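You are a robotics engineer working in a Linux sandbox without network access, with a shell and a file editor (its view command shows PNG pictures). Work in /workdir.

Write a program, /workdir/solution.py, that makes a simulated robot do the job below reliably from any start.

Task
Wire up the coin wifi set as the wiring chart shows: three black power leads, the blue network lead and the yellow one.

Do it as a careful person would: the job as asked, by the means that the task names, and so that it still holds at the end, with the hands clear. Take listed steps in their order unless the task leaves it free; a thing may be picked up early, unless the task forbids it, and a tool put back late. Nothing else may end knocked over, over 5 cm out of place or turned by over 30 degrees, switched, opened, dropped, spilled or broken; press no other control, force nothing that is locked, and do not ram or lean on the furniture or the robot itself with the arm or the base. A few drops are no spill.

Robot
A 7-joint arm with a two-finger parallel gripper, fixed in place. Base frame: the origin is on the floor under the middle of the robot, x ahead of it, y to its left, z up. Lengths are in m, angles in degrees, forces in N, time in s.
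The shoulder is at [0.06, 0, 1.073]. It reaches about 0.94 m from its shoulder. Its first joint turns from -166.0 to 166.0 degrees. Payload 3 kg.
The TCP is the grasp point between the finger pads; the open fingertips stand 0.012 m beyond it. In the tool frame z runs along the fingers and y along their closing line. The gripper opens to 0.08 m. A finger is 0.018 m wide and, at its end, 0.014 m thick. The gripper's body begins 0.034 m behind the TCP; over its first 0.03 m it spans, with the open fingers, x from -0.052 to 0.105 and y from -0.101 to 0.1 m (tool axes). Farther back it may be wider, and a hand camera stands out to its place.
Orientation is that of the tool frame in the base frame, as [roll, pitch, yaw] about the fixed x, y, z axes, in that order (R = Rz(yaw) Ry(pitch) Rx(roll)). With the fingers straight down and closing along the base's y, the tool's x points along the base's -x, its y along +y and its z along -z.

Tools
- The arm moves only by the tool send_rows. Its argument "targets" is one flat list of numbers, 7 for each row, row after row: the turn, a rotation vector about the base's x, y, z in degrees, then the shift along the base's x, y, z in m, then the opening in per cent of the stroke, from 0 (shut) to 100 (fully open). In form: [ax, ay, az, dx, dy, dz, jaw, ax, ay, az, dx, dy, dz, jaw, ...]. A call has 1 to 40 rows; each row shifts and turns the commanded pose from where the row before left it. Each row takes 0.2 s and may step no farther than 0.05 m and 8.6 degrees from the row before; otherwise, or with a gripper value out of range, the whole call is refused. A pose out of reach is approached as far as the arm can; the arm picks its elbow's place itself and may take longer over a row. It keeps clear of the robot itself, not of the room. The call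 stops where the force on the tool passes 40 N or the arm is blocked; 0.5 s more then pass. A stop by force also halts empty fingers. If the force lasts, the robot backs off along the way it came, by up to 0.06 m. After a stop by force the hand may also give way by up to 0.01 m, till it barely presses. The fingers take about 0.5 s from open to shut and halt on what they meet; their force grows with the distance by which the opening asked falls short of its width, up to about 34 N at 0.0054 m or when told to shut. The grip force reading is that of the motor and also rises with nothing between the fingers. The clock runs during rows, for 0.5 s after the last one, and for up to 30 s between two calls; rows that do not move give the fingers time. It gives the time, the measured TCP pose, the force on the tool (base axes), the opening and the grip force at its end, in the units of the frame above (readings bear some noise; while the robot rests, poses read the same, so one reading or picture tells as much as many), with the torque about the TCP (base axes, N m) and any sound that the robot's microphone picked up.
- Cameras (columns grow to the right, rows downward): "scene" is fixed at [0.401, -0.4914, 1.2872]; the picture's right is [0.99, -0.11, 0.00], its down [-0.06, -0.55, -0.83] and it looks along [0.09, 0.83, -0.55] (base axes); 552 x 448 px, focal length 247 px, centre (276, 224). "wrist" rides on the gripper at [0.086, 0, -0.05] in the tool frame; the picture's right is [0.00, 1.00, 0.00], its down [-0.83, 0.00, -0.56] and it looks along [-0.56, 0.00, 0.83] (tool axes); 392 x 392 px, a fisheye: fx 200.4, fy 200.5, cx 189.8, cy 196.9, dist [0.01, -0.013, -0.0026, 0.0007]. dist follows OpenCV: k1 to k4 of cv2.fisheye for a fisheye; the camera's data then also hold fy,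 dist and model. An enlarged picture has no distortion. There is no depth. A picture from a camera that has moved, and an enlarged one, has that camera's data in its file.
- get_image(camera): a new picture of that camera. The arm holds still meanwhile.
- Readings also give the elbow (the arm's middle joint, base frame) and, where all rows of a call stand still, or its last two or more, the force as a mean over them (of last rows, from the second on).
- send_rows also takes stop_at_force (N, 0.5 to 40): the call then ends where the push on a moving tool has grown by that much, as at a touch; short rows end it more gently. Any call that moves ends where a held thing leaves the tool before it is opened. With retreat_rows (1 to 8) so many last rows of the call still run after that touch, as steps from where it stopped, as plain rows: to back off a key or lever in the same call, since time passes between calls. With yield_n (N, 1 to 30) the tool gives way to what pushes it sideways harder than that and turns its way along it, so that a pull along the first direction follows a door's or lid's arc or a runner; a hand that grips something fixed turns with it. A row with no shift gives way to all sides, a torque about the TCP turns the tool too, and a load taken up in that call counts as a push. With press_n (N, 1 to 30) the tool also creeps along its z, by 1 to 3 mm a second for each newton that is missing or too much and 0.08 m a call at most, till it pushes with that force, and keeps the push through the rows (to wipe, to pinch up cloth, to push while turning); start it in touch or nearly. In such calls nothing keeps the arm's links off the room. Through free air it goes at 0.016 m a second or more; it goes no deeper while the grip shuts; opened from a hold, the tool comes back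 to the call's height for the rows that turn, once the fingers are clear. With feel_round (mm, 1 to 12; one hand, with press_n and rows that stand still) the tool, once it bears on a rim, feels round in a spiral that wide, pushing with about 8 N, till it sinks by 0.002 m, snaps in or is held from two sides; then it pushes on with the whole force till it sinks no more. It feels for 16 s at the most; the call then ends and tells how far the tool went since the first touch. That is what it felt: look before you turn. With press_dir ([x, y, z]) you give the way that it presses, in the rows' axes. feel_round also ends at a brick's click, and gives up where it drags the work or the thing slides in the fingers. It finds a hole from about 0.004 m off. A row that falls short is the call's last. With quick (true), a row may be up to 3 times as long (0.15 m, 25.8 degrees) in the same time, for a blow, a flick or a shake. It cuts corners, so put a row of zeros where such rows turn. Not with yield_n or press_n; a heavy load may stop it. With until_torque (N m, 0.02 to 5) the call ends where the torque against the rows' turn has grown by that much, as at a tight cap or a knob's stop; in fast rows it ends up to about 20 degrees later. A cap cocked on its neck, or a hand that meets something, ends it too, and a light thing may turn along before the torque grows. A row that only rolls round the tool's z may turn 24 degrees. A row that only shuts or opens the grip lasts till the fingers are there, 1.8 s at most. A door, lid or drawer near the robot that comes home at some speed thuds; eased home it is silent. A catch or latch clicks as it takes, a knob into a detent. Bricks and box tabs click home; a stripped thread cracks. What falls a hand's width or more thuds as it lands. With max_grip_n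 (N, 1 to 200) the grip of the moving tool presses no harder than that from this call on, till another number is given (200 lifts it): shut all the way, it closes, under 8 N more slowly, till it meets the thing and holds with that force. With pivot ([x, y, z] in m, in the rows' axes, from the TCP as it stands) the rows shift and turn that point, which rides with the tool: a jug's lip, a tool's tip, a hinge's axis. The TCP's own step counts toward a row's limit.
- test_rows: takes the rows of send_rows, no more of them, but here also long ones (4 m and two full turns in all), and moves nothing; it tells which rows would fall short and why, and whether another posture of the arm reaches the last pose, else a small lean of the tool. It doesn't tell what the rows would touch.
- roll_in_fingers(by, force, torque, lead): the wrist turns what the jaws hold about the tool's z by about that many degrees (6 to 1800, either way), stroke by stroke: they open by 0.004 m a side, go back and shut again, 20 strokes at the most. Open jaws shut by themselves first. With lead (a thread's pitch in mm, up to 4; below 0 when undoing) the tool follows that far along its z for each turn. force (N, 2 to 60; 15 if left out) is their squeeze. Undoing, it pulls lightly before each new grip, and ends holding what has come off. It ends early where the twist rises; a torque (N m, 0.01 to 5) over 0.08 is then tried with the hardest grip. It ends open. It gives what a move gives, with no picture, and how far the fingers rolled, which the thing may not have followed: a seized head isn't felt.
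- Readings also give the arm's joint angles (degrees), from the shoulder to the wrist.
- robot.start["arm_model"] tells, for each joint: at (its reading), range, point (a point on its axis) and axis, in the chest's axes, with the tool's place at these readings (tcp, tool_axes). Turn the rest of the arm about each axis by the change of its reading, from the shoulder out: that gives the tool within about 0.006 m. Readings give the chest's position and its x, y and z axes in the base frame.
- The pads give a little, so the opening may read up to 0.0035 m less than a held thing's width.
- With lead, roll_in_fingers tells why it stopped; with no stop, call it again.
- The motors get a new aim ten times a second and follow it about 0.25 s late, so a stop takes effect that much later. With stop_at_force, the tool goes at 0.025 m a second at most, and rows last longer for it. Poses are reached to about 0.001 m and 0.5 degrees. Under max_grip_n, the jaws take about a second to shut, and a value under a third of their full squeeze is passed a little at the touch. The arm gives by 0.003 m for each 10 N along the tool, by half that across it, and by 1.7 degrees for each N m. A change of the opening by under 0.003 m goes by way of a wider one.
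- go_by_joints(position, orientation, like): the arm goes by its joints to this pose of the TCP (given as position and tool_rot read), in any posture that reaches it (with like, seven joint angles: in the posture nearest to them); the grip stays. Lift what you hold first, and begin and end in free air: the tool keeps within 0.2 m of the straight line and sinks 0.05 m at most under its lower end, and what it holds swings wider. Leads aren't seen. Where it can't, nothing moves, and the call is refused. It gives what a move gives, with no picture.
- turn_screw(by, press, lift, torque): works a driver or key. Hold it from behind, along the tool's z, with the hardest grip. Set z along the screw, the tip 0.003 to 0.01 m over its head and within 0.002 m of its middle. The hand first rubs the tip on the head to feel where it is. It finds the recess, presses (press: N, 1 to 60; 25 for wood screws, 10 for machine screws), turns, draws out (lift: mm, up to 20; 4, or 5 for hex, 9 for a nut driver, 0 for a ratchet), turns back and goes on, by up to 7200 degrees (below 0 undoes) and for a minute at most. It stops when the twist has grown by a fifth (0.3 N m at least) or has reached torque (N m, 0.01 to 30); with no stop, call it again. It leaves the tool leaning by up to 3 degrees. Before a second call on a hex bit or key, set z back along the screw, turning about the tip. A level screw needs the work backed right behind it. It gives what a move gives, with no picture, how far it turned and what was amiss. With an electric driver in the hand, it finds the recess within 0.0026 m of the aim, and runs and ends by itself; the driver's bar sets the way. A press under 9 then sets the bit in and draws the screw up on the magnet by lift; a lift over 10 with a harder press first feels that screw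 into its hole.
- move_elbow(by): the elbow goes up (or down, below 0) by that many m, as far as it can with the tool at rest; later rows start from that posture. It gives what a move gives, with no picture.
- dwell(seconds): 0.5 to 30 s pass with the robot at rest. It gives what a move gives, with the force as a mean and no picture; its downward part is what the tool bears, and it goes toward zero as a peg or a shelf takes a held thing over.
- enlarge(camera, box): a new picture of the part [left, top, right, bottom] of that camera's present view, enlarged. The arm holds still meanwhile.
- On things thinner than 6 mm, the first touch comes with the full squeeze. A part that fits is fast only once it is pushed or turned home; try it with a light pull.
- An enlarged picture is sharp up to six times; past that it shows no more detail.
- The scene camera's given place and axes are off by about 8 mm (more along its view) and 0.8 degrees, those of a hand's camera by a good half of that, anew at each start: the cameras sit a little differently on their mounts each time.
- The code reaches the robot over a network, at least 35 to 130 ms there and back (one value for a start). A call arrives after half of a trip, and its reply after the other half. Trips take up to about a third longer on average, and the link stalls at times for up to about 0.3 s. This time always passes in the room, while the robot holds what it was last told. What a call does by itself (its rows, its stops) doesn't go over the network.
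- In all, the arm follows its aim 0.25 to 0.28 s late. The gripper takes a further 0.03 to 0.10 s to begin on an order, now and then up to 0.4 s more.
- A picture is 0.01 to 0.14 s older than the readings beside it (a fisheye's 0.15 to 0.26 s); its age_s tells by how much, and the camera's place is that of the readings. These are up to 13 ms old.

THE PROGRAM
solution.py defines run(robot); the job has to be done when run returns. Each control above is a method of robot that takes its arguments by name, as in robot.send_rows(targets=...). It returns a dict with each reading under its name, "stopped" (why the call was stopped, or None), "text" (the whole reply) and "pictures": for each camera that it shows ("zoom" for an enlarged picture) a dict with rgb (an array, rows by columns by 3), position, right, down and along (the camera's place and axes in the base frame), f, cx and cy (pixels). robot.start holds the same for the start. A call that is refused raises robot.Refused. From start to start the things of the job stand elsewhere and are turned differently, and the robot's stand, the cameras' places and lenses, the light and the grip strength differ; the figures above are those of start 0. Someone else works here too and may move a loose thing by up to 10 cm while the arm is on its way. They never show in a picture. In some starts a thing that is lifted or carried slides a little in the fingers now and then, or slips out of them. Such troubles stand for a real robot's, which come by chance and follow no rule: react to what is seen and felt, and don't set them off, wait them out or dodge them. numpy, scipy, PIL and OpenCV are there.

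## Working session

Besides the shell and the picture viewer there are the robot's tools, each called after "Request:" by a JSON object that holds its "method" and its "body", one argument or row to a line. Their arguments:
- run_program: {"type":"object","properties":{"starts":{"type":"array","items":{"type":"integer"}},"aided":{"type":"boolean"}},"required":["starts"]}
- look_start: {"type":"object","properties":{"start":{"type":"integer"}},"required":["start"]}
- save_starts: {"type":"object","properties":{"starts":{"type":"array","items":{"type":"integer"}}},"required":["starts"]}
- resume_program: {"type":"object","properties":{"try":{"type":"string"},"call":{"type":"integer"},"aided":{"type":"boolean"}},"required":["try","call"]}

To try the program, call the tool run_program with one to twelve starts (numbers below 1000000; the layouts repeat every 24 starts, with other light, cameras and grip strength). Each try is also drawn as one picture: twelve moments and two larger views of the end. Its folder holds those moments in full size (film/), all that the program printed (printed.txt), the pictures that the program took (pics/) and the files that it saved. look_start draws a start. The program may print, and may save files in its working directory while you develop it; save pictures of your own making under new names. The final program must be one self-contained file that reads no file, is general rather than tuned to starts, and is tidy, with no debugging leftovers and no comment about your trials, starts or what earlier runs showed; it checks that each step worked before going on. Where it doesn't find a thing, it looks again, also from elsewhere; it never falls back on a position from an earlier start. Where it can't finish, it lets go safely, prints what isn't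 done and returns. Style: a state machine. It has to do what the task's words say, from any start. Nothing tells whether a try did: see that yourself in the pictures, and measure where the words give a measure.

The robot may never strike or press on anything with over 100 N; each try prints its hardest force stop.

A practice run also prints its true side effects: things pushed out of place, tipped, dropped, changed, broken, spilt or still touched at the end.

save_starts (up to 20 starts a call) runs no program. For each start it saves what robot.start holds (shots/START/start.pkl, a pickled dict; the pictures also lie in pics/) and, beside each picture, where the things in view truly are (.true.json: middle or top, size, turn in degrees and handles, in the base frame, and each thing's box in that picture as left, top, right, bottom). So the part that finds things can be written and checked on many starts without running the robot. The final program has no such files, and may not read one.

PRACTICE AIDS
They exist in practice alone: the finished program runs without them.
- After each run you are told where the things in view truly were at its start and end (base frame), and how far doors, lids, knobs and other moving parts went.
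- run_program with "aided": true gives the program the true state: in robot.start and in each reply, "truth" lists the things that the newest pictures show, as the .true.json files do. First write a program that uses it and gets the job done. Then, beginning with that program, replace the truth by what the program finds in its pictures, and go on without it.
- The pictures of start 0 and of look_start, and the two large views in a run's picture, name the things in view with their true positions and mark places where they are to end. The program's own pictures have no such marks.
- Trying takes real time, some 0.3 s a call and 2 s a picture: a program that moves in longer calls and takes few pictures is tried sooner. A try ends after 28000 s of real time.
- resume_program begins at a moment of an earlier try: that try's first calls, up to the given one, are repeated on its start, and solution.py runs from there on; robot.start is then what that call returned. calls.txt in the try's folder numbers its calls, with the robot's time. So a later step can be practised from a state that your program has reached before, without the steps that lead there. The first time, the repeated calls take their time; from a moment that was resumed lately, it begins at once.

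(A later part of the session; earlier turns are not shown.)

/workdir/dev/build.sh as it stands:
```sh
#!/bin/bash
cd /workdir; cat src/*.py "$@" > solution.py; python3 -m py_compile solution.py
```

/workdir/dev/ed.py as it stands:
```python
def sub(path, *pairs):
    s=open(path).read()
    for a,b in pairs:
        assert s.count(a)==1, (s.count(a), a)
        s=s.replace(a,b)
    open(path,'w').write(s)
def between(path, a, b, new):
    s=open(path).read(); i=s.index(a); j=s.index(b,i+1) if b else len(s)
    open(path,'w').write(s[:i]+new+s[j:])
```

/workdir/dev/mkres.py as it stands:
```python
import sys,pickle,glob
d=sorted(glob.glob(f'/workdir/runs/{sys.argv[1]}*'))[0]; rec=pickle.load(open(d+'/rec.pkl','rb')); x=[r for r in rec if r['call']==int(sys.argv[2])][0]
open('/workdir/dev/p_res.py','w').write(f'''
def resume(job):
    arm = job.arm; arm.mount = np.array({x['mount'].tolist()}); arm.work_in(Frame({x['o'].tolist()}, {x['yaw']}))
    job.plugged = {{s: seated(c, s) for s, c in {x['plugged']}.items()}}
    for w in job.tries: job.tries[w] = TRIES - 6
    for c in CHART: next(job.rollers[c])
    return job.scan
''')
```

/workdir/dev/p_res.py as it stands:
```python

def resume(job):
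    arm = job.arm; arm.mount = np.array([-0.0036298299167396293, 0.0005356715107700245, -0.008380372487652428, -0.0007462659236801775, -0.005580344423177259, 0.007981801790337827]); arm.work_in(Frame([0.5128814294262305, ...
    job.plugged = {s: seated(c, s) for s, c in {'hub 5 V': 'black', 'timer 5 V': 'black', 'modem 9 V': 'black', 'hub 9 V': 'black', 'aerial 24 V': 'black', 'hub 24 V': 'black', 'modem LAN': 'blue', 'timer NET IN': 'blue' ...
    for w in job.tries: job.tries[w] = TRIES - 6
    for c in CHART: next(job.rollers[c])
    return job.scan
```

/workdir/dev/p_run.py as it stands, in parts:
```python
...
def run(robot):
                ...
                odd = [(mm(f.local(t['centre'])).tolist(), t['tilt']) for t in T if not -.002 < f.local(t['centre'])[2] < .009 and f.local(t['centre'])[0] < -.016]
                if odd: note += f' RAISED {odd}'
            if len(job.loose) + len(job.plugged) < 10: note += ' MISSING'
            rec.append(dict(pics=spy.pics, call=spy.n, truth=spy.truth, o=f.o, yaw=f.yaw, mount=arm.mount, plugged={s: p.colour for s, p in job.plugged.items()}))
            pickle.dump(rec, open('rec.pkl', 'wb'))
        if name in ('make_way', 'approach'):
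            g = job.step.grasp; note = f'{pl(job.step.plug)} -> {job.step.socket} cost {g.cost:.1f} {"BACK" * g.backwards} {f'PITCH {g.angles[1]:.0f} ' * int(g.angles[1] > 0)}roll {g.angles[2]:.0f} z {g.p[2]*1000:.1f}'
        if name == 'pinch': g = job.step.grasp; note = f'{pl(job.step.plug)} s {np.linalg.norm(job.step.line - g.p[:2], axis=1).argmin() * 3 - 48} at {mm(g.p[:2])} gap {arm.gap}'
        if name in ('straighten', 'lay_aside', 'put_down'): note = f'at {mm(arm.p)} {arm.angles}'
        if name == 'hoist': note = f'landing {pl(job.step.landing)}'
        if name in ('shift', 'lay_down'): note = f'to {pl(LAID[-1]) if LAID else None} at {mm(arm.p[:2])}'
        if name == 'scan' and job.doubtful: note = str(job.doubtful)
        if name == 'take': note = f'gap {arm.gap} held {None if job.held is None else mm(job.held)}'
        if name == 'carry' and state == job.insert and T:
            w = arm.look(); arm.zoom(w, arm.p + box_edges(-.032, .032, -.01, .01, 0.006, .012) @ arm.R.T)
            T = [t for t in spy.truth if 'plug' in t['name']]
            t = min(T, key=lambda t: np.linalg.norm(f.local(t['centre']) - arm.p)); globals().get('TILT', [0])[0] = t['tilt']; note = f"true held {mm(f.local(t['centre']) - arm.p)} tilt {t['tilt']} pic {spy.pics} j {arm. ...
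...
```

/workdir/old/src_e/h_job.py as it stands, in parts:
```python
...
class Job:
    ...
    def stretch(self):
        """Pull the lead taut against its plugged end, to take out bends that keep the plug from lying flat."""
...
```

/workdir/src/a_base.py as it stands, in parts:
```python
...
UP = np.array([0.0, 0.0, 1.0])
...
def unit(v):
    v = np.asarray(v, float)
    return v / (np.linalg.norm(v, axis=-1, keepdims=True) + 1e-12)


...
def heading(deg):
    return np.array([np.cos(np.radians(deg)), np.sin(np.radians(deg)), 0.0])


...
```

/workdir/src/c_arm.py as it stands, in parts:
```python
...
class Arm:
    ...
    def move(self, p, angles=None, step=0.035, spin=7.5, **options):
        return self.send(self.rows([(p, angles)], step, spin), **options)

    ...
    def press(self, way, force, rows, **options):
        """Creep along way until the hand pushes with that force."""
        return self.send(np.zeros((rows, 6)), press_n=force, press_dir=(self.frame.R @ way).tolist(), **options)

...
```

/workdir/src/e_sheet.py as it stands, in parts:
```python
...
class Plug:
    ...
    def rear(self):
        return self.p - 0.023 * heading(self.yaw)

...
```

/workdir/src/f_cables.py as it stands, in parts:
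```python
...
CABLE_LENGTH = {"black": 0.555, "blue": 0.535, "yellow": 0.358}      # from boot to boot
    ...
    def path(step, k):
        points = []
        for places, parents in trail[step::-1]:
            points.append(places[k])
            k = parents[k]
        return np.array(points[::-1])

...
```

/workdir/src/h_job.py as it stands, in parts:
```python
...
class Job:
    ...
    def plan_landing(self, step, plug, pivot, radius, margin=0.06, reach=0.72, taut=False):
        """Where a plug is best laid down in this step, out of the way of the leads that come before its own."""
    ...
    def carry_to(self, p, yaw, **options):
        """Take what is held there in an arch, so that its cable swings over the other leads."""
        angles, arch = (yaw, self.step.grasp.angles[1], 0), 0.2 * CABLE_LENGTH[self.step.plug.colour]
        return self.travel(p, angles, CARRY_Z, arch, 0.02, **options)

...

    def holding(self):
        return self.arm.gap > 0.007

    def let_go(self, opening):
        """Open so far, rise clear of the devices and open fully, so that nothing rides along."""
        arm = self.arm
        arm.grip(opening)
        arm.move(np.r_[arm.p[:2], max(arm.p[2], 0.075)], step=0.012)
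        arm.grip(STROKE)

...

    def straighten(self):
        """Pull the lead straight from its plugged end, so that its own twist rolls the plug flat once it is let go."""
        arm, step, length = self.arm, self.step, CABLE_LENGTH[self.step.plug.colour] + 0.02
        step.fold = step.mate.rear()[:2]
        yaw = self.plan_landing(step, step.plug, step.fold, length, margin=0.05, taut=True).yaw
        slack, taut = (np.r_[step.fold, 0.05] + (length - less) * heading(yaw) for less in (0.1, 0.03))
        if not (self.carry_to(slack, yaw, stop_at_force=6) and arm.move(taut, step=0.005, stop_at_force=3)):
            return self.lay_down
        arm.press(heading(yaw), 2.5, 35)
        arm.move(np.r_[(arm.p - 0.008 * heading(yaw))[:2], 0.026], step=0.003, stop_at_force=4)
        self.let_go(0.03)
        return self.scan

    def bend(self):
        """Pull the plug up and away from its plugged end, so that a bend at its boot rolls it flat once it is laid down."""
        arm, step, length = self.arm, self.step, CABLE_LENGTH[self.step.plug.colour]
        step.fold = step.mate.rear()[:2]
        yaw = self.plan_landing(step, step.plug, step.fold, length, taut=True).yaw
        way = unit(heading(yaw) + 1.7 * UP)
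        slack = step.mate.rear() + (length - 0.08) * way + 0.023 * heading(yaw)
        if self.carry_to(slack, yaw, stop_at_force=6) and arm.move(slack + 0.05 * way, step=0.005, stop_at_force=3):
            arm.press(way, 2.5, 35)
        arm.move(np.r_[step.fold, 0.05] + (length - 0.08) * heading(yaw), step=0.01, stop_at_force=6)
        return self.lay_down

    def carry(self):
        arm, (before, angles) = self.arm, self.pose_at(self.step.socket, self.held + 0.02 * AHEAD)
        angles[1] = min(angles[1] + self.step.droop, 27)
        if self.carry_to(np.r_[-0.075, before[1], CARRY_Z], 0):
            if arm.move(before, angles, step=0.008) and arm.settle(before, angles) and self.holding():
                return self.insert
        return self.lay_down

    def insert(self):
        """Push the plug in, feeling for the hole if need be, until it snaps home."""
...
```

```bash
cd /workdir; cut -c1-200 runs/052_start106/log.txt
```

```text
13 1532s/10 sort_out > choose yel(-217,94,119|0.78) | in ['hub 5 V', 'timer 5 V', 'modem 9 V', 'hub 9 V', 'aerial 24 V', 'hub 24 V', 'modem LAN', 'timer NET IN', 'aerial LAN'] margin 0.0 SIDE [[-220.3
Traceback (most recent call last):
  File "solution.py", line 1786, in run
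    try: state = state()
                 ~~~~~^^
  File "solution.py", line 1471, in make_way
    for pair in self.pairs(colour):
                ~~~~~~~~~~^^^^^^^^
  File "solution.py", line 1135, in pairs
    return self.pairing.pairs()
           ~~~~~~~~~~~~~~~~~~^^
  File "solution.py", line 793, in pairs
    return [(self.ends[i], self.ends[j]) for i, j in enumerate(self.WAYS[self.cost.argmin()]) if i < j]
             ~~~~~~~~~^^^
TypeError: 'NoneType' object is not subscriptable
```

```bash
cd /workdir; sed -i "s/    for w in job.tries/    job.pairing.ends = [p for p in job.plugged.values() if p.colour == 'black']\n    for w in job.tries/" dev/mkres.py; python3 dev/mkres.py 051_start106 1140; dev/build.sh dev/p_run.py dev/p_res.py
```

```text
(no output)
```

Request:
{"method": "resume_program", "body": {
  "try": "051_start106",
  "call": 1140,
  "aided": true
}}

```text
start 106: the program ran to its end; ended at 1959 s after 271 calls; force stops 0; side effects: none; picture: runs/053_start106/film.png
truly, at the start (base frame, m): power lead middle [0.261, 0.566, 0.743]; power plug middle [0.388, 0.467, 0.746], turned -121.0 degrees; power plug middle [0.41, 0.5, 0.746], turned -121.0 degrees; power lead middle [0.426, 0.288, 0.744]; power plug middle [0.293, 0.38, 0.746], turned 47.0 degrees; power plug middle [0.321, 0.412, 0.746], turned 50.0 degrees; power lead middle [0.114, 0.374, 0.697]; power plug middle [0.243, 0.301, 0.746], turned 69.0 degrees; power plug middle [0.247, 0.34, 0.746], turned 75.0 degrees; blue network lead middle [0.136, 0.614, 0.743]; blue network plug middle [0.219, 0.477, 0.746], turned -142.0 degrees; blue network plug middle [0.246, 0.503, 0.746], turned -137.0 degrees; yellow network lead middle [0.479, 0.273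, 0.744]; yellow network plug middle [0.422, 0.378, 0.746], turned 13.0 degrees; yellow network plug middle [0.468, 0.38, 0.746], turned 29.0 degrees
truly, at the end (base frame, m): power lead middle [0.193, 0.53, 0.76]; power plug middle [0.185, 0.729, 0.766], turned -45.0 degrees; power plug middle [0.379, 0.535, 0.766], turned 135.0 degrees; power lead middle [0.476, 0.362, 0.764]; power plug middle [0.667, 0.246, 0.766], turned 134.0 degrees; power plug middle [0.344, 0.569, 0.766], turned 138.0 degrees; power lead middle [0.287, 0.431, 0.751]; power plug middle [0.309, 0.605, 0.766], turned 135.0 degrees; power plug middle [0.46, 0.453, 0.766], turned -45.0 degrees; blue network lead middle [0.281, 0.475, 0.756]; blue network plug middle [0.228, 0.688, 0.766], turned -45.0 degrees; blue network plug middle [0.504, 0.412, 0.766], turned 134.0 degrees; yellow network lead middle [0.467, 0.271, 0.757]; yellow network plug middle [0.293, 0.339, 0.748], turned -15.0 degrees; yellow network plug middle [0.629, 0.287, 0.766], turned 135.0 degrees
Not done: the yellow lead from timer NET OUT to aerial LAN.
plugged 9 tries [30, 30, 30, 30, 36]
```

```bash
cd /workdir; sed 's/| in \[.*\] margin//' runs/053_start106/log.txt | cut -c1-170
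```

```text
13 1532s/10 sort_out > choose yel(-218,94,119|0.77)  0.0 SIDE [[-220.3, 94.9]]
13 1532s/11 make_way > approach yel(-218,94,119|0.77) -> timer NET OUT cost 0.0  roll 0 z 13.6
17 1539s/17 approach > take yel(-219,95,118|0.77) -> timer NET OUT cost 0.0  roll 0 z 13.6
       23 send {'stop_at_force': 3} [-217.7   93.3   13.7] F [-0.8 -0.4  0.6] 0.0233  
       24 send {'max_grip_n': 8} [-217.7   92.9   13.7] F [ 0.1 -0.4  0. ] 0.0112  
       25 send {'max_grip_n': 200} [-217.7   92.9   13.7] F [ 0.7 -0.6 -0.1] 0.0111  
26 1552s/29 take > bend gap 0.0111 held [ 2.5  0.  -7.7]
       27 send {'stop_at_force': 6} [-78.9 -19.5 263.7] F [-1.1 -0.6 -0.4] 0.0111  
       28 send {'stop_at_force': 3} [-87.2   6.4 307.6] F [-0.2  0.5 -0.3] 0.0111  
       29 send {'press_n': 2.5} [-90.   15.8 325.1] F [ 0.6 -0.2  0.2] 0.0111  
       30 send {'stop_at_force': 6} [-104.6   66.8  135.3] F [ 0.4 -0.5  0.2] 0.0111  
       31 send {'stop_at_force': 6} [-110.7   89.1   49.1] F [-0.1 -1.  -0.1] 0.0111  
31 1586s/102 bend > lay_down 
32 1588s/107 lay_down > put_down to yel(-160,60,118|-0.65) at [-159.9   59.7]
       33 send {'stop_at_force': 3} [-160.1   60.9   15. ] F [ 0.4 -0.   0. ] 0.0111  
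       34 send {'max_grip_n': 200} [-160.2   60.9   15. ] F [0.4 0.3 0.1] 0.0242  
       36 send {'max_grip_n': 200} [-160.5   59.5   74.3] F [-0.8 -0.6  0. ] 0.0798  
36 1596s/117 put_down > scan at [-160.5   59.5   74.3] [117.2   0.1  -0.3]
49 1601s/127 sort_out > choose yel(-160,63,92|0.89)  0.0 SIDE [[-162.4, 65.2]]
49 1601s/127 make_way > approach yel(-160,63,92|0.89) -> timer NET OUT cost 0.0  roll 0 z 13.6
53 1608s/132 approach > take yel(-162,65,92|0.89) -> timer NET OUT cost 0.0  roll 0 z 13.6
       58 send {'stop_at_force': 3} [-160.8   63.1   13.3] F [ 0.1 -0.6  0.6] 0.0226  
       59 send {'stop_at_force': 3} [-162.2   63.5   13.4] F [ 0.1  0.1 -0.9] 0.0226  
       60 send {'max_grip_n': 8} [-162.2   63.6   13.4] F [0.5 0.2 0.4] 0.0118  
       61 send {'max_grip_n': 200} [-162.1   63.5   13.4] F [ 0.3  1.  -0.1] 0.0111  
       62 send {'max_grip_n': 200} [-162.1   63.5   13.4] F [0.4 0.4 0.1] 0.0231  
       64 send {'max_grip_n': 200} [-162.    63.4   76.2] F [-0.2 -0.6 -0.3] 0.0801  
64 1623s/142 take > unplug gap 0.0801 held [ 2.5  0.  -7.7]
       70 send {'stop_at_force': 3} [ -17.9 -177.    32.3] F [ 0.5 -0.5 -0.5] 0.0254  
       71 send {'max_grip_n': 8} [ -17.9 -177.5   32.4] F [-3.6  0.2  0.6] 0.0146  
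       72 send {'max_grip_n': 200} [ -17.9 -177.5   32.4] F [-1.9 -0.8  0.3] 0.014  
       73 send {} [ -48.5 -178.1   32.7] F [-0.1  0.4  0.3] 0.014  pop
73 1641s/158 unplug > hoist 
       75 send {'stop_at_force': 5} [-170.5 -177.5  416.6] F [ 0.2 -0.5  0.1] 0.014  
79 1670s/207 hoist > carry landing yel(-220,90,107|-1.73)
86 1678s/224 carry > insert true held [ 5.2 -0.6 -7.9] tilt 94 pic 28 j [41.0, 39.8, -14.7, 110.5, 18.2, 32.2, -31.1]
       87 send {'stop_at_force': 16} [ -18.  -177.8   31.7] F [-0.6  0.1  0.9] 0.014 stopped in row 18: the force on the tool changed by as much as was asked; the command
87 1683s/232 insert > try_hold 
       88 send {'press_n': 3} [ -18.1 -177.7   31.6] F [ 2.9 -0.6 -3. ] 0.014  
       89 send {'stop_at_force': 14} [ -18.1 -177.7   31.6] F [-1.1 -1.  -0.2] 0.014 stopped in row 6: the force on the tool changed by as much as was asked; the commande
89 1686s/236 try_hold > leave_in 
       90 send {'max_grip_n': 200} [ -17.8 -177.4   32.2] F [-0.1  0.4  0. ] 0.0229  
       92 send {'max_grip_n': 200} [ -17.8 -176.8   75.8] F [0.1 0.2 0. ] 0.0798  
92 1690s/238 leave_in > scan 
105 1694s/246 sort_out > choose yel(-169,41,81|0.87)  0.0 SIDE [[-171.6, 43.3]]
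105 1694s/246 make_way > approach yel(-169,41,81|0.87) -> timer NET OUT cost 0.0  roll 0 z 13.6
109 1701s/250 approach > take yel(-170,43,81|0.87) -> timer NET OUT cost 0.0  roll 0 z 13.6
       115 send {'stop_at_force': 3} [-170.2   41.7   14.4] F [ 0.3 -0.1  0.2] 0.0231  
       116 send {'stop_at_force': 3} [-171.    40.7   13.4] F [ 0.3 -0.  -0.3] 0.0231  
       117 send {'max_grip_n': 8} [-170.4   40.8   13.4] F [-0.1  0.  -0.4] 0.0115  
       118 send {'max_grip_n': 200} [-170.4   40.8   13.4] F [-0.4 -0.4 -0.4] 0.0112  
119 1715s/258 take > straighten gap 0.0112 held [ 2.3  0.  -7.4]
       120 send {'stop_at_force': 6} [-202.4   45.4   51.1] F [ 0.2 -0.5 -0.3] 0.0112  
       121 send {'stop_at_force': 3} [-247.1  101.9   48.8] F [-0.1 -0.1 -0.3] 0.0112  
       122 send {'press_n': 2.5} [-253.6  112.5   48. ] F [-0.4 -0.4 -0.3] 0.0112  
       123 send {'press_n': 2.5} [-259.4  120.    48.1] F [ 0.6 -0.9  0.4] 0.0112  
       124 send {'stop_at_force': 4} [-255.6  113.5   26.5] F [-0.8 -0.8  0. ] 0.0112  
       125 send {'max_grip_n': 200} [-255.6  113.5   26.6] F [0.7 0.1 0.7] 0.0303  
       127 send {'max_grip_n': 200} [-254.6  113.1   74.5] F [-0.1  0.2 -0.6] 0.0802  
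127 1737s/290 straighten > scan at [-254.6  113.1   74.5] [126.9   0.1  -0.1]
140 1742s/299 sort_out > choose yel(-219,99,125|0.81)  0.0 SIDE [[-222.5, 99.9]]
140 1742s/299 make_way > approach yel(-219,99,125|0.81) -> timer NET OUT cost 0.0  roll 0 z 13.6
144 1750s/303 approach > take yel(-221,100,124|0.81) -> timer NET OUT cost 0.0  roll 0 z 13.6
       149 send {'stop_at_force': 3} [-219.2   99.4   12.5] F [-0.1  1.   0.7] 0.0225  
       150 send {'stop_at_force': 3} [-220.1   97.7   14.5] F [-0.6 -0.3  0.4] 0.0225  
       151 send {'max_grip_n': 8} [-220.1   97.6   14.4] F [ 0.1 -0.1  0.3] 0.0116  
       152 send {'max_grip_n': 200} [-220.1   97.6   14.4] F [-0.6  0.6 -0.7] 0.0112  
153 1763s/312 take > bend gap 0.0112 held [ 2.5  0.  -8.4]
       154 send {'stop_at_force': 6} [-78.7 -19.8 264.8] F [-0.4 -0.2  0. ] 0.0112  
       155 send {'stop_at_force': 3} [-87.6   6.7 307.4] F [-0.1 -0.5  0.4] 0.0112  
       156 send {'press_n': 2.5} [-90.3  16.  324.4] F [-0.4 -1.1  0.7] 0.0112  
       157 send {'stop_at_force': 6} [-104.9   67.3  134.9] F [-0.1 -0.4  0.1] 0.0112  
       158 send {'stop_at_force': 6} [-110.8   90.8   49.7] F [-0.2  0.9 -1.1] 0.0112  
158 1797s/367 bend > lay_down 
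159 1799s/371 lay_down > put_down to yel(-160,60,118|-0.88) at [-160.1   59.4]
       160 send {'stop_at_force': 3} [-159.5   59.5   15. ] F [ 0.7 -0.1  0.2] 0.0112 stopped in row 11: the force on the tool changed by as much as was asked; the comman
       161 send {'max_grip_n': 200} [-159.5   59.5   15. ] F [0.5 0.2 0.1] 0.024  
       163 send {'max_grip_n': 200} [-160.2   59.7   74.1] F [-0.1  0.6  1. ] 0.0799  
163 1807s/379 put_down > scan at [-160.2   59.7   74.1] [117.3  -0.    0. ]
176 1812s/388 sort_out > choose yel(-160,63,92|0.89)  0.0
176 1812s/388 make_way > approach yel(-160,63,92|0.89) -> timer NET OUT cost 0.0  roll 0 z 13.6
180 1819s/392 approach > take yel(-162,65,92|0.89) -> timer NET OUT cost 0.0  roll 0 z 13.6
       186 send {'stop_at_force': 3} [-160.9   62.6   13.5] F [0.9 0.8 0.2] 0.0226  
       187 send {'stop_at_force': 3} [-161.    62.4   13.4] F [0.1 0.4 1.1] 0.0226  
       188 send {'max_grip_n': 8} [-161.    62.5   13.7] F [-0.1  0.6  0.3] 0.0117  
       189 send {'max_grip_n': 200} [-161.    62.4   13.7] F [-0.6 -0.6  0.9] 0.0112  
       190 send {'max_grip_n': 200} [-161.2   62.4   13.4] F [-0.5 -0.2 -0.9] 0.0235  
       192 send {'max_grip_n': 200} [-161.6   62.4   75. ] F [ 0.9  0.6 -1.1] 0.0799  
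192 1836s/401 take > unplug gap 0.0799 held [ 2.5  0.  -8.4]
       198 send {'stop_at_force': 3} [ -17.8 -177.4   32.8] F [ 0.4 -0.   0.9] 0.0254  
       199 send {'stop_at_force': 3} [ -18.5 -176.7   31.3] F [ 0.8  0.9 -1. ] 0.0254  
       200 send {'max_grip_n': 8} [ -18.  -177.3   32.6] F [-1.9 -1.3  0.8] 0.0148  
       201 send {'max_grip_n': 200} [ -18.  -177.3   32.6] F [-3.7 -0.6  1.6] 0.0139  
       202 send {} [ -48.5 -176.    31.5] F [0.3 0.6 0.8] 0.0139  pop
202 1853s/415 unplug > hoist 
       204 send {'stop_at_force': 5} [-168.5 -172.7  418.5] F [-0.3  0.7 -0.5] 0.0139  
208 1883s/464 hoist > carry landing yel(-220,90,107|-1.72)
217 1893s/486 carry > insert true held [ 4.9  0.6 -7.9] tilt 91 pic 69 j [39.4, 39.3, -12.9, 111.2, 16.5, 31.0, -30.1]
       218 send {'stop_at_force': 16} [ -17.9 -177.3   32.2] F [-1.6 -0.8  1.4] 0.0139 stopped in row 17: the force on the tool changed by as much as was asked; the comma
218 1897s/494 insert > try_hold 
       219 send {'press_n': 3} [ -17.9 -177.3   32.2] F [ 3.6 -1.8 -0.3] 0.0139  
       220 send {'stop_at_force': 14} [ -17.8 -177.1   32.3] F [-1.3 -1.3  0.2] 0.0139 stopped in row 8: the force on the tool changed by as much as was asked; the comman
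220 1901s/498 try_hold > leave_in 
       221 send {'max_grip_n': 200} [ -17.4 -176.    32.6] F [-0.1 -0.1  0.8] 0.023  
       223 send {'max_grip_n': 200} [ -17.3 -177.2   75.7] F [-0.6 -0.6  0.1] 0.0801  
223 1905s/500 leave_in > scan 
236 1909s/509 sort_out > choose yel(-169,40,81|0.86)  0.0 SIDE [[-171.6, 43.3]]
236 1909s/509 make_way > approach yel(-169,40,81|0.86) -> timer NET OUT cost 0.0  roll 0 z 13.6
240 1916s/514 approach > take yel(-170,43,81|0.86) -> timer NET OUT cost 0.0  roll 0 z 13.6
       246 send {'stop_at_force': 3} [-170.7   40.2   14.7] F [-0.1  0.4  0.1] 0.0227  
       247 send {'stop_at_force': 3} [-170.9   40.7   13.5] F [ 0.6  0.5 -0.4] 0.0227  
       248 send {'max_grip_n': 8} [-170.9   40.7   13.4] F [-0.3  0.   0.6] 0.0118  
       249 send {'max_grip_n': 200} [-170.9   40.7   13.3] F [-0.1  0.  -0.1] 0.0113  
250 1929s/525 take > straighten gap 0.0113 held [ 2.1  0.  -7.3]
       251 send {'stop_at_force': 6} [-203.3   44.6   50.6] F [-0.8  0.8  0.1] 0.0114  
       252 send {'stop_at_force': 3} [-245.7  102.5   51. ] F [ 0.4 -0.7  0.5] 0.0114  
       253 send {'press_n': 2.5} [-253.2  112.2   50.6] F [-0.3  0.4  0.1] 0.0112  
       254 send {'press_n': 2.5} [-258.4  119.4   50.7] F [-0.1 -0.5  0.1] 0.0112  
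       255 send {'stop_at_force': 4} [-254.1  112.7   27.5] F [-0.4 -1.1 -1.8] 0.0112  
       256 send {'max_grip_n': 200} [-254.1  112.7   27.5] F [ 0.5 -0.2 -0.3] 0.0302  
       258 send {'max_grip_n': 200} [-254.8  114.    75.6] F [-0.8  0.6  0.8] 0.0799  
258 1952s/558 straighten > scan at [-254.8  114.    75.6] [127.   -0.1  -0.1]
271 1958s/569 sort_out > choose yel(-211,96,121|0.82)  0.0 SIDE [[-214.0, 97.0]]
271 1958s/569 choose > finish 
271 1958s/569 finish > None 
```

```bash
cd /workdir; for f in $(grep -l "straighten > " runs/0[2-5]*/log.txt); do python3 - $f <<'E'
import sys,re
L=open(sys.argv[1]).read().split('\n')
for i,l in enumerate(L):
    if 'straighten > ' in l:
        pr=[re.sub(r'.*?\} ','',x)[:60] for x in L[max(0,i-7):i] if 'press_n' in x]
        nx=[x for x in L[i:] if ' take > ' in x][:1]
        print(sys.argv[1][5:-8], pr[-1:] , nx and re.sub(r'.*take > ','',nx[0])[:22])
E
done | awk '!($1=="051_start106" && c++>2)' | cut -c1-130
```

```text
032_start24 ['[-275.1 -339.5   49.3] F [-0.4 -0.4 -0.3] 0.0112  '] carry gap 0.0143 held 
035_start49 ['[-136.5  297.4   48.8] F [ 0.1 -1.4 -0.5] 0.0112  '] unplug gap 0.0802 held
044_start68 ['[-236.4  253.6   51. ] F [-0.1 -1.3 -1.1] 0.0114  '] carry gap 0.0143 held 
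044_start71 ['[-155.5 -123.6   50.1] F [0.5 2.6 0. ] 0.0176  '] give_up gap 0.0115 hel
045_start49 ['[-165.7 -138.7   48.6] F [-0.1  0.1 -0.7] 0.017  '] unplug gap 0.0802 held
045_start73 ['[-175.6 -133.7   50.6] F [ 0.8 -0.  -1.1] 0.0112  '] unplug gap 0.0801 held
045_start75 ['[-247.9  126.2   49.9] F [ 0.1  0.2 -0.2] 0.0114  '] carry gap 0.014 held [
046_start82 [] []
047_start120 ['[-274.6 -340.5   48.2] F [ 0.4 -0.7 -0.1] 0.0112  '] carry gap 0.014 held [
047_start130 ['[-236.7  133.5   50.1] F [ 0.7 -0.1 -0.3] 0.0116  '] unplug gap 0.0797 held
047_start154 [] hoist gap 0.0106 held 
048_start202 [] carry gap 0.0144 held 
048_start226 [] carry gap 0.0141 held 
049_start106 ['[-232.9  227.9   50.4] F [ 1.6 -1.6 -0.3] 0.017  '] give_up gap 0.0167 hel
049_start106 ['[-242.4  239.4   51.3] F [ 0.9 -2.1 -0.5] 0.0141  '] carry gap 0.014 held [
049_start202 [] unplug gap 0.0796 held
049_start226 [] unplug gap 0.0801 held
049_start226 [] unplug gap 0.0801 held
049_start226 [] unplug gap 0.08 held [
051_start106 ['[-259.1  117.7   50.3] F [-0.1  0.5 -0.3] 0.0113  '] unplug gap 0.0798 held
051_start106 ['[-258.2  118.    51.7] F [-0.1 -0.7 -0.5] 0.0114  '] unplug gap 0.0799 held
051_start106 ['[-258.2  118.5   50.2] F [0.1 0.2 0. ] 0.0111  '] unplug gap 0.0795 held
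051_start192 ['[-233.4  228.3   50.6] F [ 2.5 -2.6  0.4] 0.0113  '] carry gap 0.0142 held 
051_start274 ['[-258.5  117.1   50.3] F [ 0.6 -0.6  0. ] 0.0112  '] unplug gap 0.08 held [
051_start298 ['[-257.5  118.6   51.2] F [-1.6 -0.8  0.4] 0.0113  '] unplug gap 0.0802 held
051_start298 ['[-259.   118.4   49.6] F [ 0.5 -0.4 -0.6] 0.0112  '] unplug gap 0.0795 held
051_start298 ['[-258.4  119.4   50.1] F [0. 0. 0.] 0.0112  '] unplug gap 0.08 held [
051_start298 ['[-258.2  118.5   48.6] F [-0.1  0.6  0.3] 0.0111  '] unplug gap 0.0801 held
051_start298 ['[-259.7  117.6   49.3] F [ 0.9 -0.1 -0.5] 0.011  '] unplug gap 0.0801 held
051_start370 ['[-259.   118.6   49.7] F [ 0.8 -0.9 -0.8] 0.0116  '] unplug gap 0.0801 held
051_start370 ['[-259.5  119.2   49.6] F [-0.1 -0.2 -1. ] 0.0114  '] unplug gap 0.0799 held
051_start370 ['[-257.9  118.1   49.4] F [-0.1 -0.1 -0.2] 0.0114  '] unplug gap 0.0801 held
051_start394 ['[-258.1  117.2   50. ] F [0.  0.3 0.1] 0.0115  '] carry gap 0.014 held [
053_start106 ['[-259.4  120.    48.1] F [ 0.6 -0.9  0.4] 0.0112  '] bend gap 0.0112 held [
053_start106 ['[-258.4  119.4   50.7] F [-0.1 -0.5  0.1] 0.0112  '] []
```

```bash
cd /workdir; python3 - <<'E'
import sys; sys.path.insert(0,'dev')
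from ed import sub
sub('src/h_job.py',
('''    def holding(self):
''','''    def pull_taut(self, way):
        """Creep along way until the held plug's cable pulls back from its plugged end."""
        arm, mate = self.arm, self.step.mate
        for _ in range(8):
            arm.press(way, 3.5, 10)
            if arm.force @ way < -2.5 or np.linalg.norm(arm.p - mate.rear()) > CABLE_LENGTH[mate.colour] + 0.04:
                break

    def holding(self):
'''),
('''        arm.press(heading(yaw), 2.5, 35)
''','''        self.pull_taut(heading(yaw))
'''),
('''            arm.press(way, 2.5, 35)
''','''            self.pull_taut(way)
'''))
E
python3 dev/mkres.py 051_start106 1140; sed -i '/rollers/d; s/TRIES - 6/TRIES - 4/' dev/p_res.py; dev/build.sh dev/p_run.py dev/p_res.py
```

```text
(no output)
```

Request:
{"method": "resume_program", "body": {
  "try": "051_start106",
  "call": 1140,
  "aided": true
}}

```text
start 106: the program ran to its end; ended at 1830 s after 192 calls; force stops 0; side effects: none; picture: runs/054_start106/film.png
truly, at the start (base frame, m): power lead middle [0.261, 0.566, 0.743]; power plug middle [0.388, 0.467, 0.746], turned -121.0 degrees; power plug middle [0.41, 0.5, 0.746], turned -121.0 degrees; power lead middle [0.426, 0.288, 0.744]; power plug middle [0.293, 0.38, 0.746], turned 47.0 degrees; power plug middle [0.321, 0.412, 0.746], turned 50.0 degrees; power lead middle [0.114, 0.374, 0.697]; power plug middle [0.243, 0.301, 0.746], turned 69.0 degrees; power plug middle [0.247, 0.34, 0.746], turned 75.0 degrees; blue network lead middle [0.136, 0.614, 0.743]; blue network plug middle [0.219, 0.477, 0.746], turned -142.0 degrees; blue network plug middle [0.246, 0.503, 0.746], turned -137.0 degrees; yellow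 network lead middle [0.479, 0.273, 0.744]; yellow network plug middle [0.422, 0.378, 0.746], turned 13.0 degrees; yellow network plug middle [0.468, 0.38, 0.746], turned 29.0 degrees
truly, at the end (base frame, m): power lead middle [0.193, 0.53, 0.76]; power plug middle [0.185, 0.729, 0.766], turned -45.0 degrees; power plug middle [0.379, 0.535, 0.766], turned 135.0 degrees; power lead middle [0.475, 0.361, 0.763]; power plug middle [0.667, 0.246, 0.766], turned 134.0 degrees; power plug middle [0.344, 0.569, 0.766], turned 138.0 degrees; power lead middle [0.287, 0.431, 0.751]; power plug middle [0.309, 0.605, 0.766], turned 135.0 degrees; power plug middle [0.46, 0.453, 0.766], turned -45.0 degrees; blue network lead middle [0.281, 0.475, 0.756]; blue network plug middle [0.228, 0.688, 0.766], turned -45.0 degrees; blue network plug middle [0.504, 0.412, 0.766], turned 134.0 degrees; yellow network lead middle [0.454, 0.27, 0.758]; yellow network plug middle [0.271, 0.327, 0.747], turned 44.0 degrees; yellow network plug middle [0.628, 0.288, 0.766], turned 131.0 degrees
Not done: the yellow lead from timer NET OUT to aerial LAN.
plugged 9 tries [32, 32, 32, 32, 36]
```

```bash
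cd /workdir; sed 's/| in \[.*\] margin//' runs/054_start106/log.txt | grep -v "max_grip\|make_way\|approach >" | cut -c1-150
```

```text
13 1532s/8 sort_out > choose yel(-218,94,119|0.77)  0.0 SIDE [[-220.3, 94.9]]
       23 send {'stop_at_force': 3} [-219.1   93.1   14.2] F [-0.8 -0.4  0.6] 0.0233  
       24 send {'stop_at_force': 3} [-218.    93.7   13.2] F [ 0.2 -0.4  0. ] 0.0233  
27 1552s/24 take > straighten gap 0.0112 held [ 1.6  0.  -7.3]
       28 send {'stop_at_force': 6} [-203.6   46.    50.8] F [-0.1  0.6  0.8] 0.0112  
       29 send {'stop_at_force': 3} [-246.1  100.    48.8] F [ 1.1  0.9 -0.4] 0.0112  
       30 send {'press_n': 3.5} [-251.1  107.6   49. ] F [ 0.1 -0.4 -0.1] 0.0112  
       31 send {'press_n': 3.5} [-256.7  114.7   48.7] F [ 0.4  0.5 -0.5] 0.0112  
       32 send {'press_n': 3.5} [-261.7  121.6   49. ] F [ 0.5 -0.9  0.7] 0.0112  
       33 send {'press_n': 3.5} [-264.2  124.3   48.9] F [ 1.1 -0.9 -0.1] 0.0112  
       34 send {'press_n': 3.5} [-266.1  126.8   48.7] F [ 0.6 -1.4  0.2] 0.0112  
       35 send {'press_n': 3.5} [-268.   129.    48.6] F [ 1.3 -2.1 -0.3] 0.0112  
       36 send {'press_n': 3.5} [-268.4  130.6   49.7] F [ 2.3 -1.3 -0.4] 0.0112  
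       37 send {'press_n': 3.5} [-269.6  131.9   49.4] F [ 2.  -1.7 -1.3] 0.0112  
       38 send {'stop_at_force': 4} [-264.1  125.5   25.9] F [ 0.6 -0.8  0.7] 0.0112  
41 1588s/83 straighten > scan at [-265.6  125.3   75.7] [126.9   0.3   0.2]
54 1594s/92 sort_out > choose yel(-237,109,127|0.81)  0.0 SIDE [[-240.1, 109.1]]
       64 send {'stop_at_force': 3} [-237.4  108.4   13.1] F [-0.1 -0.2 -0.3] 0.0224  
67 1614s/107 take > bend gap 0.0113 held [ 2.1  0.  -6.4]
       68 send {'stop_at_force': 6} [-81.2 -19.5 264.4] F [ 0.1 -0.3 -0.2] 0.0113  
       69 send {'stop_at_force': 3} [-85.9   6.1 307.8] F [ 0.1 -1.4  0.4] 0.0113  
       70 send {'press_n': 3.5} [-88.1  12.8 319.9] F [-0.6 -0.3  0.2] 0.0113  
       71 send {'press_n': 3.5} [-89.8  19.8 331.7] F [-0.6 -0.6 -1.1] 0.0113  
       72 send {'press_n': 3.5} [-90.9  23.2 338.4] F [-1.3 -0.7 -1. ] 0.0113  
       73 send {'press_n': 3.5} [-91.1  25.3 342. ] F [ 0.3 -0.4 -2.2] 0.0113  
       74 send {'press_n': 3.5} [-91.6  26.2 343.4] F [ 0.4 -1.8 -2.1] 0.0113  
       75 send {'stop_at_force': 6} [-105.5   68.8  154.4] F [ 0.4 -0.9  0.3] 0.0113  
       76 send {'stop_at_force': 6} [-111.4   90.8   49.2] F [-0.6  0.6 -0.1] 0.0113  
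76 1658s/179 bend > lay_down 
77 1660s/184 lay_down > put_down to yel(-170,70,118|-0.29) at [-170.1   70.4]
       78 send {'stop_at_force': 3} [-169.9   70.6   12.9] F [-0.  -0.6 -0.1] 0.0113  
81 1668s/193 put_down > scan at [-168.9   68.9   74.4] [118.7   0.2   0.1]
94 1673s/202 sort_out > choose yel(-170,73,93|0.86)  0.0 RAISED [([-171.6, 74.4, 10.0], 75)]
       104 send {'stop_at_force': 3} [-170.9   73.6   12.9] F [-0.1  0.4  0.1] 0.0226  
       105 send {'stop_at_force': 3} [-170.8   73.5   13.9] F [-0.2  0.8 -0.4] 0.0226  
110 1697s/219 take > unplug gap 0.0797 held [ 2.1  0.  -6.4]
       116 send {'stop_at_force': 3} [ -18.  -177.3   32.5] F [-0.1  0.8 -0.3] 0.0253  
       117 send {'stop_at_force': 3} [ -18.  -177.5   32.4] F [ 0.2 -0.4 -0.2] 0.0253  
       120 send {} [ -48.8 -176.3   31.8] F [ 0.4  0.6 -0.3] 0.014  pop
120 1715s/236 unplug > hoist 
       122 send {'stop_at_force': 5} [-172.7 -176.8  417.5] F [-0.4 -0.2  0.1] 0.014  
126 1744s/296 hoist > carry landing yel(-220,80,107|-1.74)
132 1751s/313 carry > insert true held [ 4.2  0.1 -8. ] tilt 95 pic 41 j [36.2, 39.0, -9.9, 110.8, 12.0, 31.5, -26.6]
       133 send {'stop_at_force': 16} [ -17.5 -177.7   31.3] F [-1.1  1.1  1.1] 0.014 stopped in row 18: the force on the tool changed by as much as w
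133 1756s/325 insert > try_hold 
       134 send {'press_n': 3} [ -17.7 -177.6   31.1] F [ 0.8 -0.6 -2. ] 0.014  
       135 send {'stop_at_force': 14} [ -17.6 -177.7   31.2] F [-0.3 -0.6 -0.9] 0.014 stopped in row 6: the force on the tool changed by as much as wa
135 1759s/331 try_hold > leave_in 
138 1763s/335 leave_in > scan 
151 1767s/346 sort_out > choose yel(-164,43,85|0.90)  0.0 RAISED [([-165.9, 44.7, 10.0], 75)]
       161 send {'stop_at_force': 3} [-164.    43.5   12. ] F [-0.5  0.1  0.2] 0.0232  
       162 send {'stop_at_force': 3} [-165.8   43.6   14.3] F [ 0.4 -0.4 -0.2] 0.0232  
165 1788s/363 take > straighten gap 0.0116 held [ 2.3  0.  -8.2]
       166 send {'stop_at_force': 6} [-203.    45.8   49.5] F [ 0.4 -0.1 -0.6] 0.0115  
       167 send {'stop_at_force': 3} [-247.9  101.    49.5] F [ 0.4 -0.6 -0.1] 0.0115  
       168 send {'press_n': 3.5} [-253.8  108.2   49. ] F [ 0.2 -0.1 -0.3] 0.0115  
       169 send {'press_n': 3.5} [-258.1  115.6   49.4] F [-0.6 -0.1 -0.5] 0.0115  
       170 send {'press_n': 3.5} [-263.7  122.8   49.1] F [ 0.6 -0.6 -0.5] 0.0115  
       171 send {'press_n': 3.5} [-266.4  126.7   48.8] F [ 1.1 -1.3 -0.1] 0.0115  
       172 send {'press_n': 3.5} [-268.3  128.9   49.6] F [ 2.  -0.8 -0.4] 0.0115  
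       173 send {'press_n': 3.5} [-270.3  130.5   49.4] F [ 0.9 -1.5 -0.6] 0.0115  
       174 send {'press_n': 3.5} [-270.5  132.1   49. ] F [ 1.5 -1.8 -0.5] 0.0115  
       175 send {'press_n': 3.5} [-272.   132.3   49.6] F [ 1.6 -2.4 -0.1] 0.0115  
       176 send {'stop_at_force': 4} [-266.8  126.7   26. ] F [ 0.8 -0.8  0.1] 0.0115  
179 1823s/422 straighten > scan at [-267.3  125.8   75.1] [127.1  -0.    0. ]
192 1828s/431 sort_out > choose yel(-236,103,89|1.00)  0.0
192 1828s/431 choose > finish 
192 1828s/431 finish > None 
```

```bash
cd /workdir; python3 - <<'E'
import sys,re; sys.path.insert(0,'dev')
from ed import sub
s=open('src/h_job.py').read()
a=s.index('    def straighten(self):'); b=s.index('    def carry(self):')
s=s[:a]+'''    def straighten(self):
        """Pull the lead straight from its plugged end, so that its own twist rolls the plug flat once it is let go."""
        return self.scan if self.stretch(0.0) else self.lay_down

    def bend(self):
        """Pull the lead steeply up from its plugged end, so that a bend at the boot rolls the plug flat once it is let go."""
        return self.scan if self.stretch(1.7) else self.lay_down

'''+s[b:]
a=s.index('    def pull_taut(self'); b=s.index('    def holding(self):')
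s=s[:a]+'''    def stretch(self, slope):
        """Draw the held plug away from its plugged mate until the cable pulls back, and let it go just over the table."""
        arm, step, length = self.arm, self.step, CABLE_LENGTH[self.step.plug.colour] + 0.02
        step.fold = step.mate.rear()[:2]
        yaw = self.plan_landing(step, step.plug, step.fold, length, margin=0.05, taut=True).yaw
        root, way = np.r_[step.fold, 0.05], unit(heading(yaw) + slope * UP)
        if not (self.carry_to(root + (length - 0.1) * way, yaw, stop_at_force=6)
                and arm.move(root + (length - 0.035) * way, step=0.005, stop_at_force=3)):
            return False
        for _ in range(9):
            arm.press(way, 3.5, 10)
            if arm.force @ way < -2.5 or (arm.p - root) @ way > length + 0.02:
                break
        arm.move(np.r_[step.fold, 0.026] + ((arm.p - root) @ way - 0.008) * heading(yaw), step=0.005, stop_at_force=4)
        if arm.p[2] > 0.06:
            return False
        self.let_go(0.03)
        return True

'''+s[b:]
open('src/h_job.py','w').write(s)
E
sed -i "s/if name in ('straighten', /if name in ('straighten', 'bend', /" dev/p_run.py
python3 dev/mkres.py 051_start106 1140; sed -i '/rollers/d; s/TRIES - 6/TRIES - 6/' dev/p_res.py; dev/build.sh dev/p_run.py dev/p_res.py
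```

```text
(no output)
```

Request:
{"method": "resume_program", "body": {
  "try": "051_start106",
  "call": 1140,
  "aided": true
}}

```text
start 106: the program ran to its end; ended at 1717 s after 134 calls; force stops 0; side effects: none; picture: runs/055_start106/film.png
truly, at the start (base frame, m): power lead middle [0.261, 0.566, 0.743]; power plug middle [0.388, 0.467, 0.746], turned -121.0 degrees; power plug middle [0.41, 0.5, 0.746], turned -121.0 degrees; power lead middle [0.426, 0.288, 0.744]; power plug middle [0.293, 0.38, 0.746], turned 47.0 degrees; power plug middle [0.321, 0.412, 0.746], turned 50.0 degrees; power lead middle [0.114, 0.374, 0.697]; power plug middle [0.243, 0.301, 0.746], turned 69.0 degrees; power plug middle [0.247, 0.34, 0.746], turned 75.0 degrees; blue network lead middle [0.136, 0.614, 0.743]; blue network plug middle [0.219, 0.477, 0.746], turned -142.0 degrees; blue network plug middle [0.246, 0.503, 0.746], turned -137.0 degrees; yellow network lead middle [0.479, 0.273, 0.744]; yellow network plug middle [0.422, 0.378, 0.746], turned 13.0 degrees; yellow network plug middle [0.468, 0.38, 0.746], turned 29.0 degrees
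truly, at the end (base frame, m): power lead middle [0.193, 0.53, 0.76]; power plug middle [0.185, 0.729, 0.766], turned -45.0 degrees; power plug middle [0.379, 0.535, 0.766], turned 135.0 degrees; power lead middle [0.475, 0.361, 0.765]; power plug middle [0.667, 0.246, 0.766], turned 134.0 degrees; power plug middle [0.344, 0.569, 0.766], turned 138.0 degrees; power lead middle [0.287, 0.431, 0.751]; power plug middle [0.309, 0.605, 0.766], turned 135.0 degrees; power plug middle [0.46, 0.453, 0.766], turned -45.0 degrees; blue network lead middle [0.281, 0.475, 0.756]; blue network plug middle [0.228, 0.688, 0.766], turned -45.0 degrees; blue network plug middle [0.504, 0.412, 0.766], turned 134.0 degrees; yellow network lead middle [0.523, 0.256, 0.768]; yellow network plug middle [0.546, 0.37, 0.766], turned -45.0 degrees; yellow network plug middle [0.628, 0.287, 0.766], turned 133.0 degrees
plugged 10 tries [30, 30, 30, 30, 33]
```

```bash
cd /workdir; sed 's/| in \[.*\] margin//' runs/055_start106/log.txt | grep -v "max_grip\|make_way\|approach >" | cut -c1-150
```

```text
13 1532s/8 sort_out > choose yel(-218,94,119|0.77)  0.0 SIDE [[-220.3, 94.9]]
       23 send {'stop_at_force': 3} [-218.9   93.    13.3] F [ 0.5 -0.1  0. ] 0.0233  
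       24 send {'stop_at_force': 3} [-217.7   93.3   13.2] F [-0.8  1.3  1.2] 0.0233  
27 1552s/21 take > straighten gap 0.0108 held [ 2.1  0.  -8.1]
       28 send {'stop_at_force': 6} [-203.7   46.    51.3] F [-0.4  0.4  1.3] 0.0108  
       29 send {'stop_at_force': 3} [-241.3   97.6   49.2] F [-0.1  0.6 -0.4] 0.0108  
       30 send {'press_n': 3.5} [-246.9  105.    49.6] F [ 0.6  0.5 -0.2] 0.0108  
       31 send {'press_n': 3.5} [-252.4  112.2   49.3] F [ 0.7 -0.1 -0.9] 0.0108  
       32 send {'press_n': 3.5} [-258.4  119.4   49.3] F [-1.1 -0.5 -0.6] 0.0108  
       33 send {'press_n': 3.5} [-261.6  124.1   49.2] F [ 0.5 -1.1 -0.2] 0.0108  
       34 send {'press_n': 3.5} [-263.8  126.5   49. ] F [ 0.1 -1.8 -0.6] 0.0108  
       35 send {'press_n': 3.5} [-264.8  129.4   50. ] F [ 1.7 -1.4 -0.8] 0.0108  
       36 send {'press_n': 3.5} [-266.4  130.8   49.9] F [ 1.1 -0.8  0.2] 0.0108  
       37 send {'press_n': 3.5} [-267.8  131.8   49.5] F [ 1.5 -2.2  0. ] 0.0108  
       38 send {'press_n': 3.5} [-268.2  133.6   49.7] F [ 2.  -2.7 -1.1] 0.0108  
       39 send {'stop_at_force': 4} [-265.9  126.2   25.8] F [ 0.6 -0.8  0.1] 0.0108  
42 1590s/74 straighten > scan at [-266.   125.5   75.6] [126.9   0.2  -0.3]
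55 1596s/83 sort_out > choose yel(-231,106,123|0.82)  0.0 SIDE [[-233.8, 106.9]]
       65 send {'stop_at_force': 3} [-231.2  106.2   14.4] F [-0.1 -0.7  0.7] 0.0227  
       66 send {'stop_at_force': 3} [-232.   105.7   13.6] F [-1.1  0.  -0.3] 0.0227  
69 1616s/97 take > bend gap 0.0112 held [ 2.4  0.  -7.6]
       70 send {'stop_at_force': 6} [-120.3  -62.3  288.8] F [-0.4  0.2 -0.5] 0.0112  
       71 send {'stop_at_force': 3} [-137.8  -36.9  346.7] F [-0.6 -0.3 -1.2] 0.0112  
       72 send {'press_n': 3.5} [-140.7  -33.7  354.1] F [ 0.6 -0.7 -0.8] 0.0112  
       73 send {'press_n': 3.5} [-141.5  -31.6  357.5] F [ 0.4 -0.4 -2.9] 0.0112  
       74 send {'press_n': 3.5} [-143.   -30.8  359.3] F [ 1.1 -1.4 -2.9] 0.0112  
       75 send {'stop_at_force': 4} [-169.     6.2  272.4] F [-1.1 -0.1  0.5] 0.0112  
       76 send {'stop_at_force': 4} [-193.6   42.9  184.7] F [ 0.4 -0.1  0.3] 0.0112  
       77 send {'stop_at_force': 4} [-218.8   79.8   96.5] F [ 0.3 -0.   0.7] 0.0112  
       78 send {'stop_at_force': 4} [-238.5  107.6   30.1] F [ 0.1  0.6 -0.5] 0.0112  
81 1664s/181 bend > scan at [-237.9  106.9   75.4] [126.1   0.1   0.1]
94 1670s/190 sort_out > choose yel(-233,98,81|1.02)  0.0
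       102 send {'stop_at_force': 3} [-235.3   98.    13.4] F [-0.  -1.1 -0.2] 0.0229  
       103 send {'stop_at_force': 3} [-234.1   96.1   13.3] F [ 0.2 -0.5 -0.3] 0.0229  
106 1688s/204 take > carry gap 0.0142 held [ 2.5  0.  -7.2]
115 1699s/230 carry > insert true held [ 3.  -0.  -7.7] tilt 90 pic 41 j [35.6, 35.4, 1.3, 117.4, -1.4, 27.0, -7.4]
       116 send {'stop_at_force': 16} [-16.  -60.4  32.7] F [-1.8 -0.3  3.9] 0.0142 stopped in row 18: the force on the tool changed by as much as was
116 1704s/240 insert > try_hold 
       117 send {'press_n': 3} [-16.  -60.3  32.7] F [ 3.  -1.6  1.3] 0.0142  
       118 send {'stop_at_force': 14} [-16.  -60.4  32.7] F [-1.9  0.8  3.2] 0.0142 stopped in row 6: the force on the tool changed by as much as was 
118 1707s/244 try_hold > leave_in 
121 1712s/248 leave_in > scan 
134 1715s/257 sort_out > choose   0.0
134 1715s/257 choose > finish 
134 1715s/257 finish > None 
```

```bash
cd /workdir; diff old/src_l/h_job.py src/h_job.py; awk 'length>130' src/*.py; dev/build.sh dev/p_run.py; cp -r src old/src_o
```

```text
66c66,67
<         self.unplugged, self.straightened = [], set()       # sockets that were emptied again, and leads just pulled straight
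---
>         self.unplugged = []                         # sockets that were emptied again
>         self.rollers = {colour: itertools.cycle((self.straighten, self.bend, self.unplug)) for colour in CHART}
241a243,261
>     def stretch(self, slope):
>         """Draw the held plug away from its plugged mate until the cable pulls back, and let it go just over the table."""
>         arm, step, length = self.arm, self.step, CABLE_LENGTH[self.step.plug.colour] + 0.02
>         step.fold = step.mate.rear()[:2]
>         yaw = self.plan_landing(step, step.plug, step.fold, length, margin=0.05, taut=True).yaw
>         root, way = np.r_[step.fold, 0.05], unit(heading(yaw) + slope * UP)
>         if not (self.carry_to(root + (length - 0.1) * way, yaw, stop_at_force=6)
>                 and arm.move(root + (length - 0.035) * way, step=0.005, stop_at_force=3)):
>             return False
>         for _ in range(9):
>             arm.press(way, 3.5, 10)
>             if arm.force @ way < -2.5 or (arm.p - root) @ way > length + 0.02:
>                 break
>         arm.move(np.r_[step.fold, 0.026] + ((arm.p - root) @ way - 0.008) * heading(yaw), step=0.005, stop_at_force=4)
>         if arm.p[2] > 0.06:
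>             return False
>         self.let_go(0.03)
>         return True
> 
331,332c351,354
<         self.step, self.uncoverings = Step(0, None, plug, self.mate(plug), grasps[plug]), self.uncoverings + 1
<         self.step.landing = plan_strip(self.sheet, "yellow", CABLE_LENGTH["yellow"] + TRAIL)
---
>         step = self.step = Step(0, None, plug, self.mate(plug), grasps[plug])
>         hooked = self.uncoverings or underpasses(self.sheet, plug, step.mate, self.plugs()) > 1
>         step.landing = plan_strip(self.sheet, "yellow", CABLE_LENGTH["yellow"] + TRAIL, hooked)
>         self.uncoverings += 1
493c515
<         ready = step.socket and not step.grasp.backwards
---
>         ready, roller = step.socket and not step.grasp.backwards, self.hoist
496,497c518,519
<                 self.straightened ^= {plug.colour}
<                 if plug.colour not in self.straightened:
---
>                 roller = next(self.rollers[plug.colour])
>                 if roller == self.unplug:
512c534
<             return self.straighten if step.mate in self.plugged.values() else self.hoist
---
>             return roller
563,572c585,589
<         arm, step, length = self.arm, self.step, CABLE_LENGTH[self.step.plug.colour] + 0.02
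<         step.fold = step.mate.rear()[:2]
<         yaw = self.plan_landing(step, step.plug, step.fold, length, margin=0.05, taut=True).yaw
<         slack, taut = (np.r_[step.fold, 0.05] + (length - less) * heading(yaw) for less in (0.1, 0.03))
<         if not (self.carry_to(slack, yaw, stop_at_force=6) and arm.move(taut, step=0.005, stop_at_force=3)):
<             return self.lay_down
<         arm.press(heading(yaw), 2.5, 35)
<         arm.move(np.r_[(arm.p - 0.008 * heading(yaw))[:2], 0.026], step=0.003, stop_at_force=4)
<         self.let_go(0.03)
<         return self.scan
---
>         return self.scan if self.stretch(0.0) else self.lay_down
> 
>     def bend(self):
>         """Pull the lead steeply up from its plugged end, so that a bend at the boot rolls the plug flat once it is let go."""
>         return self.scan if self.stretch(1.7) else self.lay_down
    return ramp(fold([plug])[0], TABLE_EDGE + 0.01, TABLE_EDGE - 0.01) * (1 + ramp(plug.p[0], TABLE_EDGE + 0.1, TABLE_EDGE + 0.02))
```

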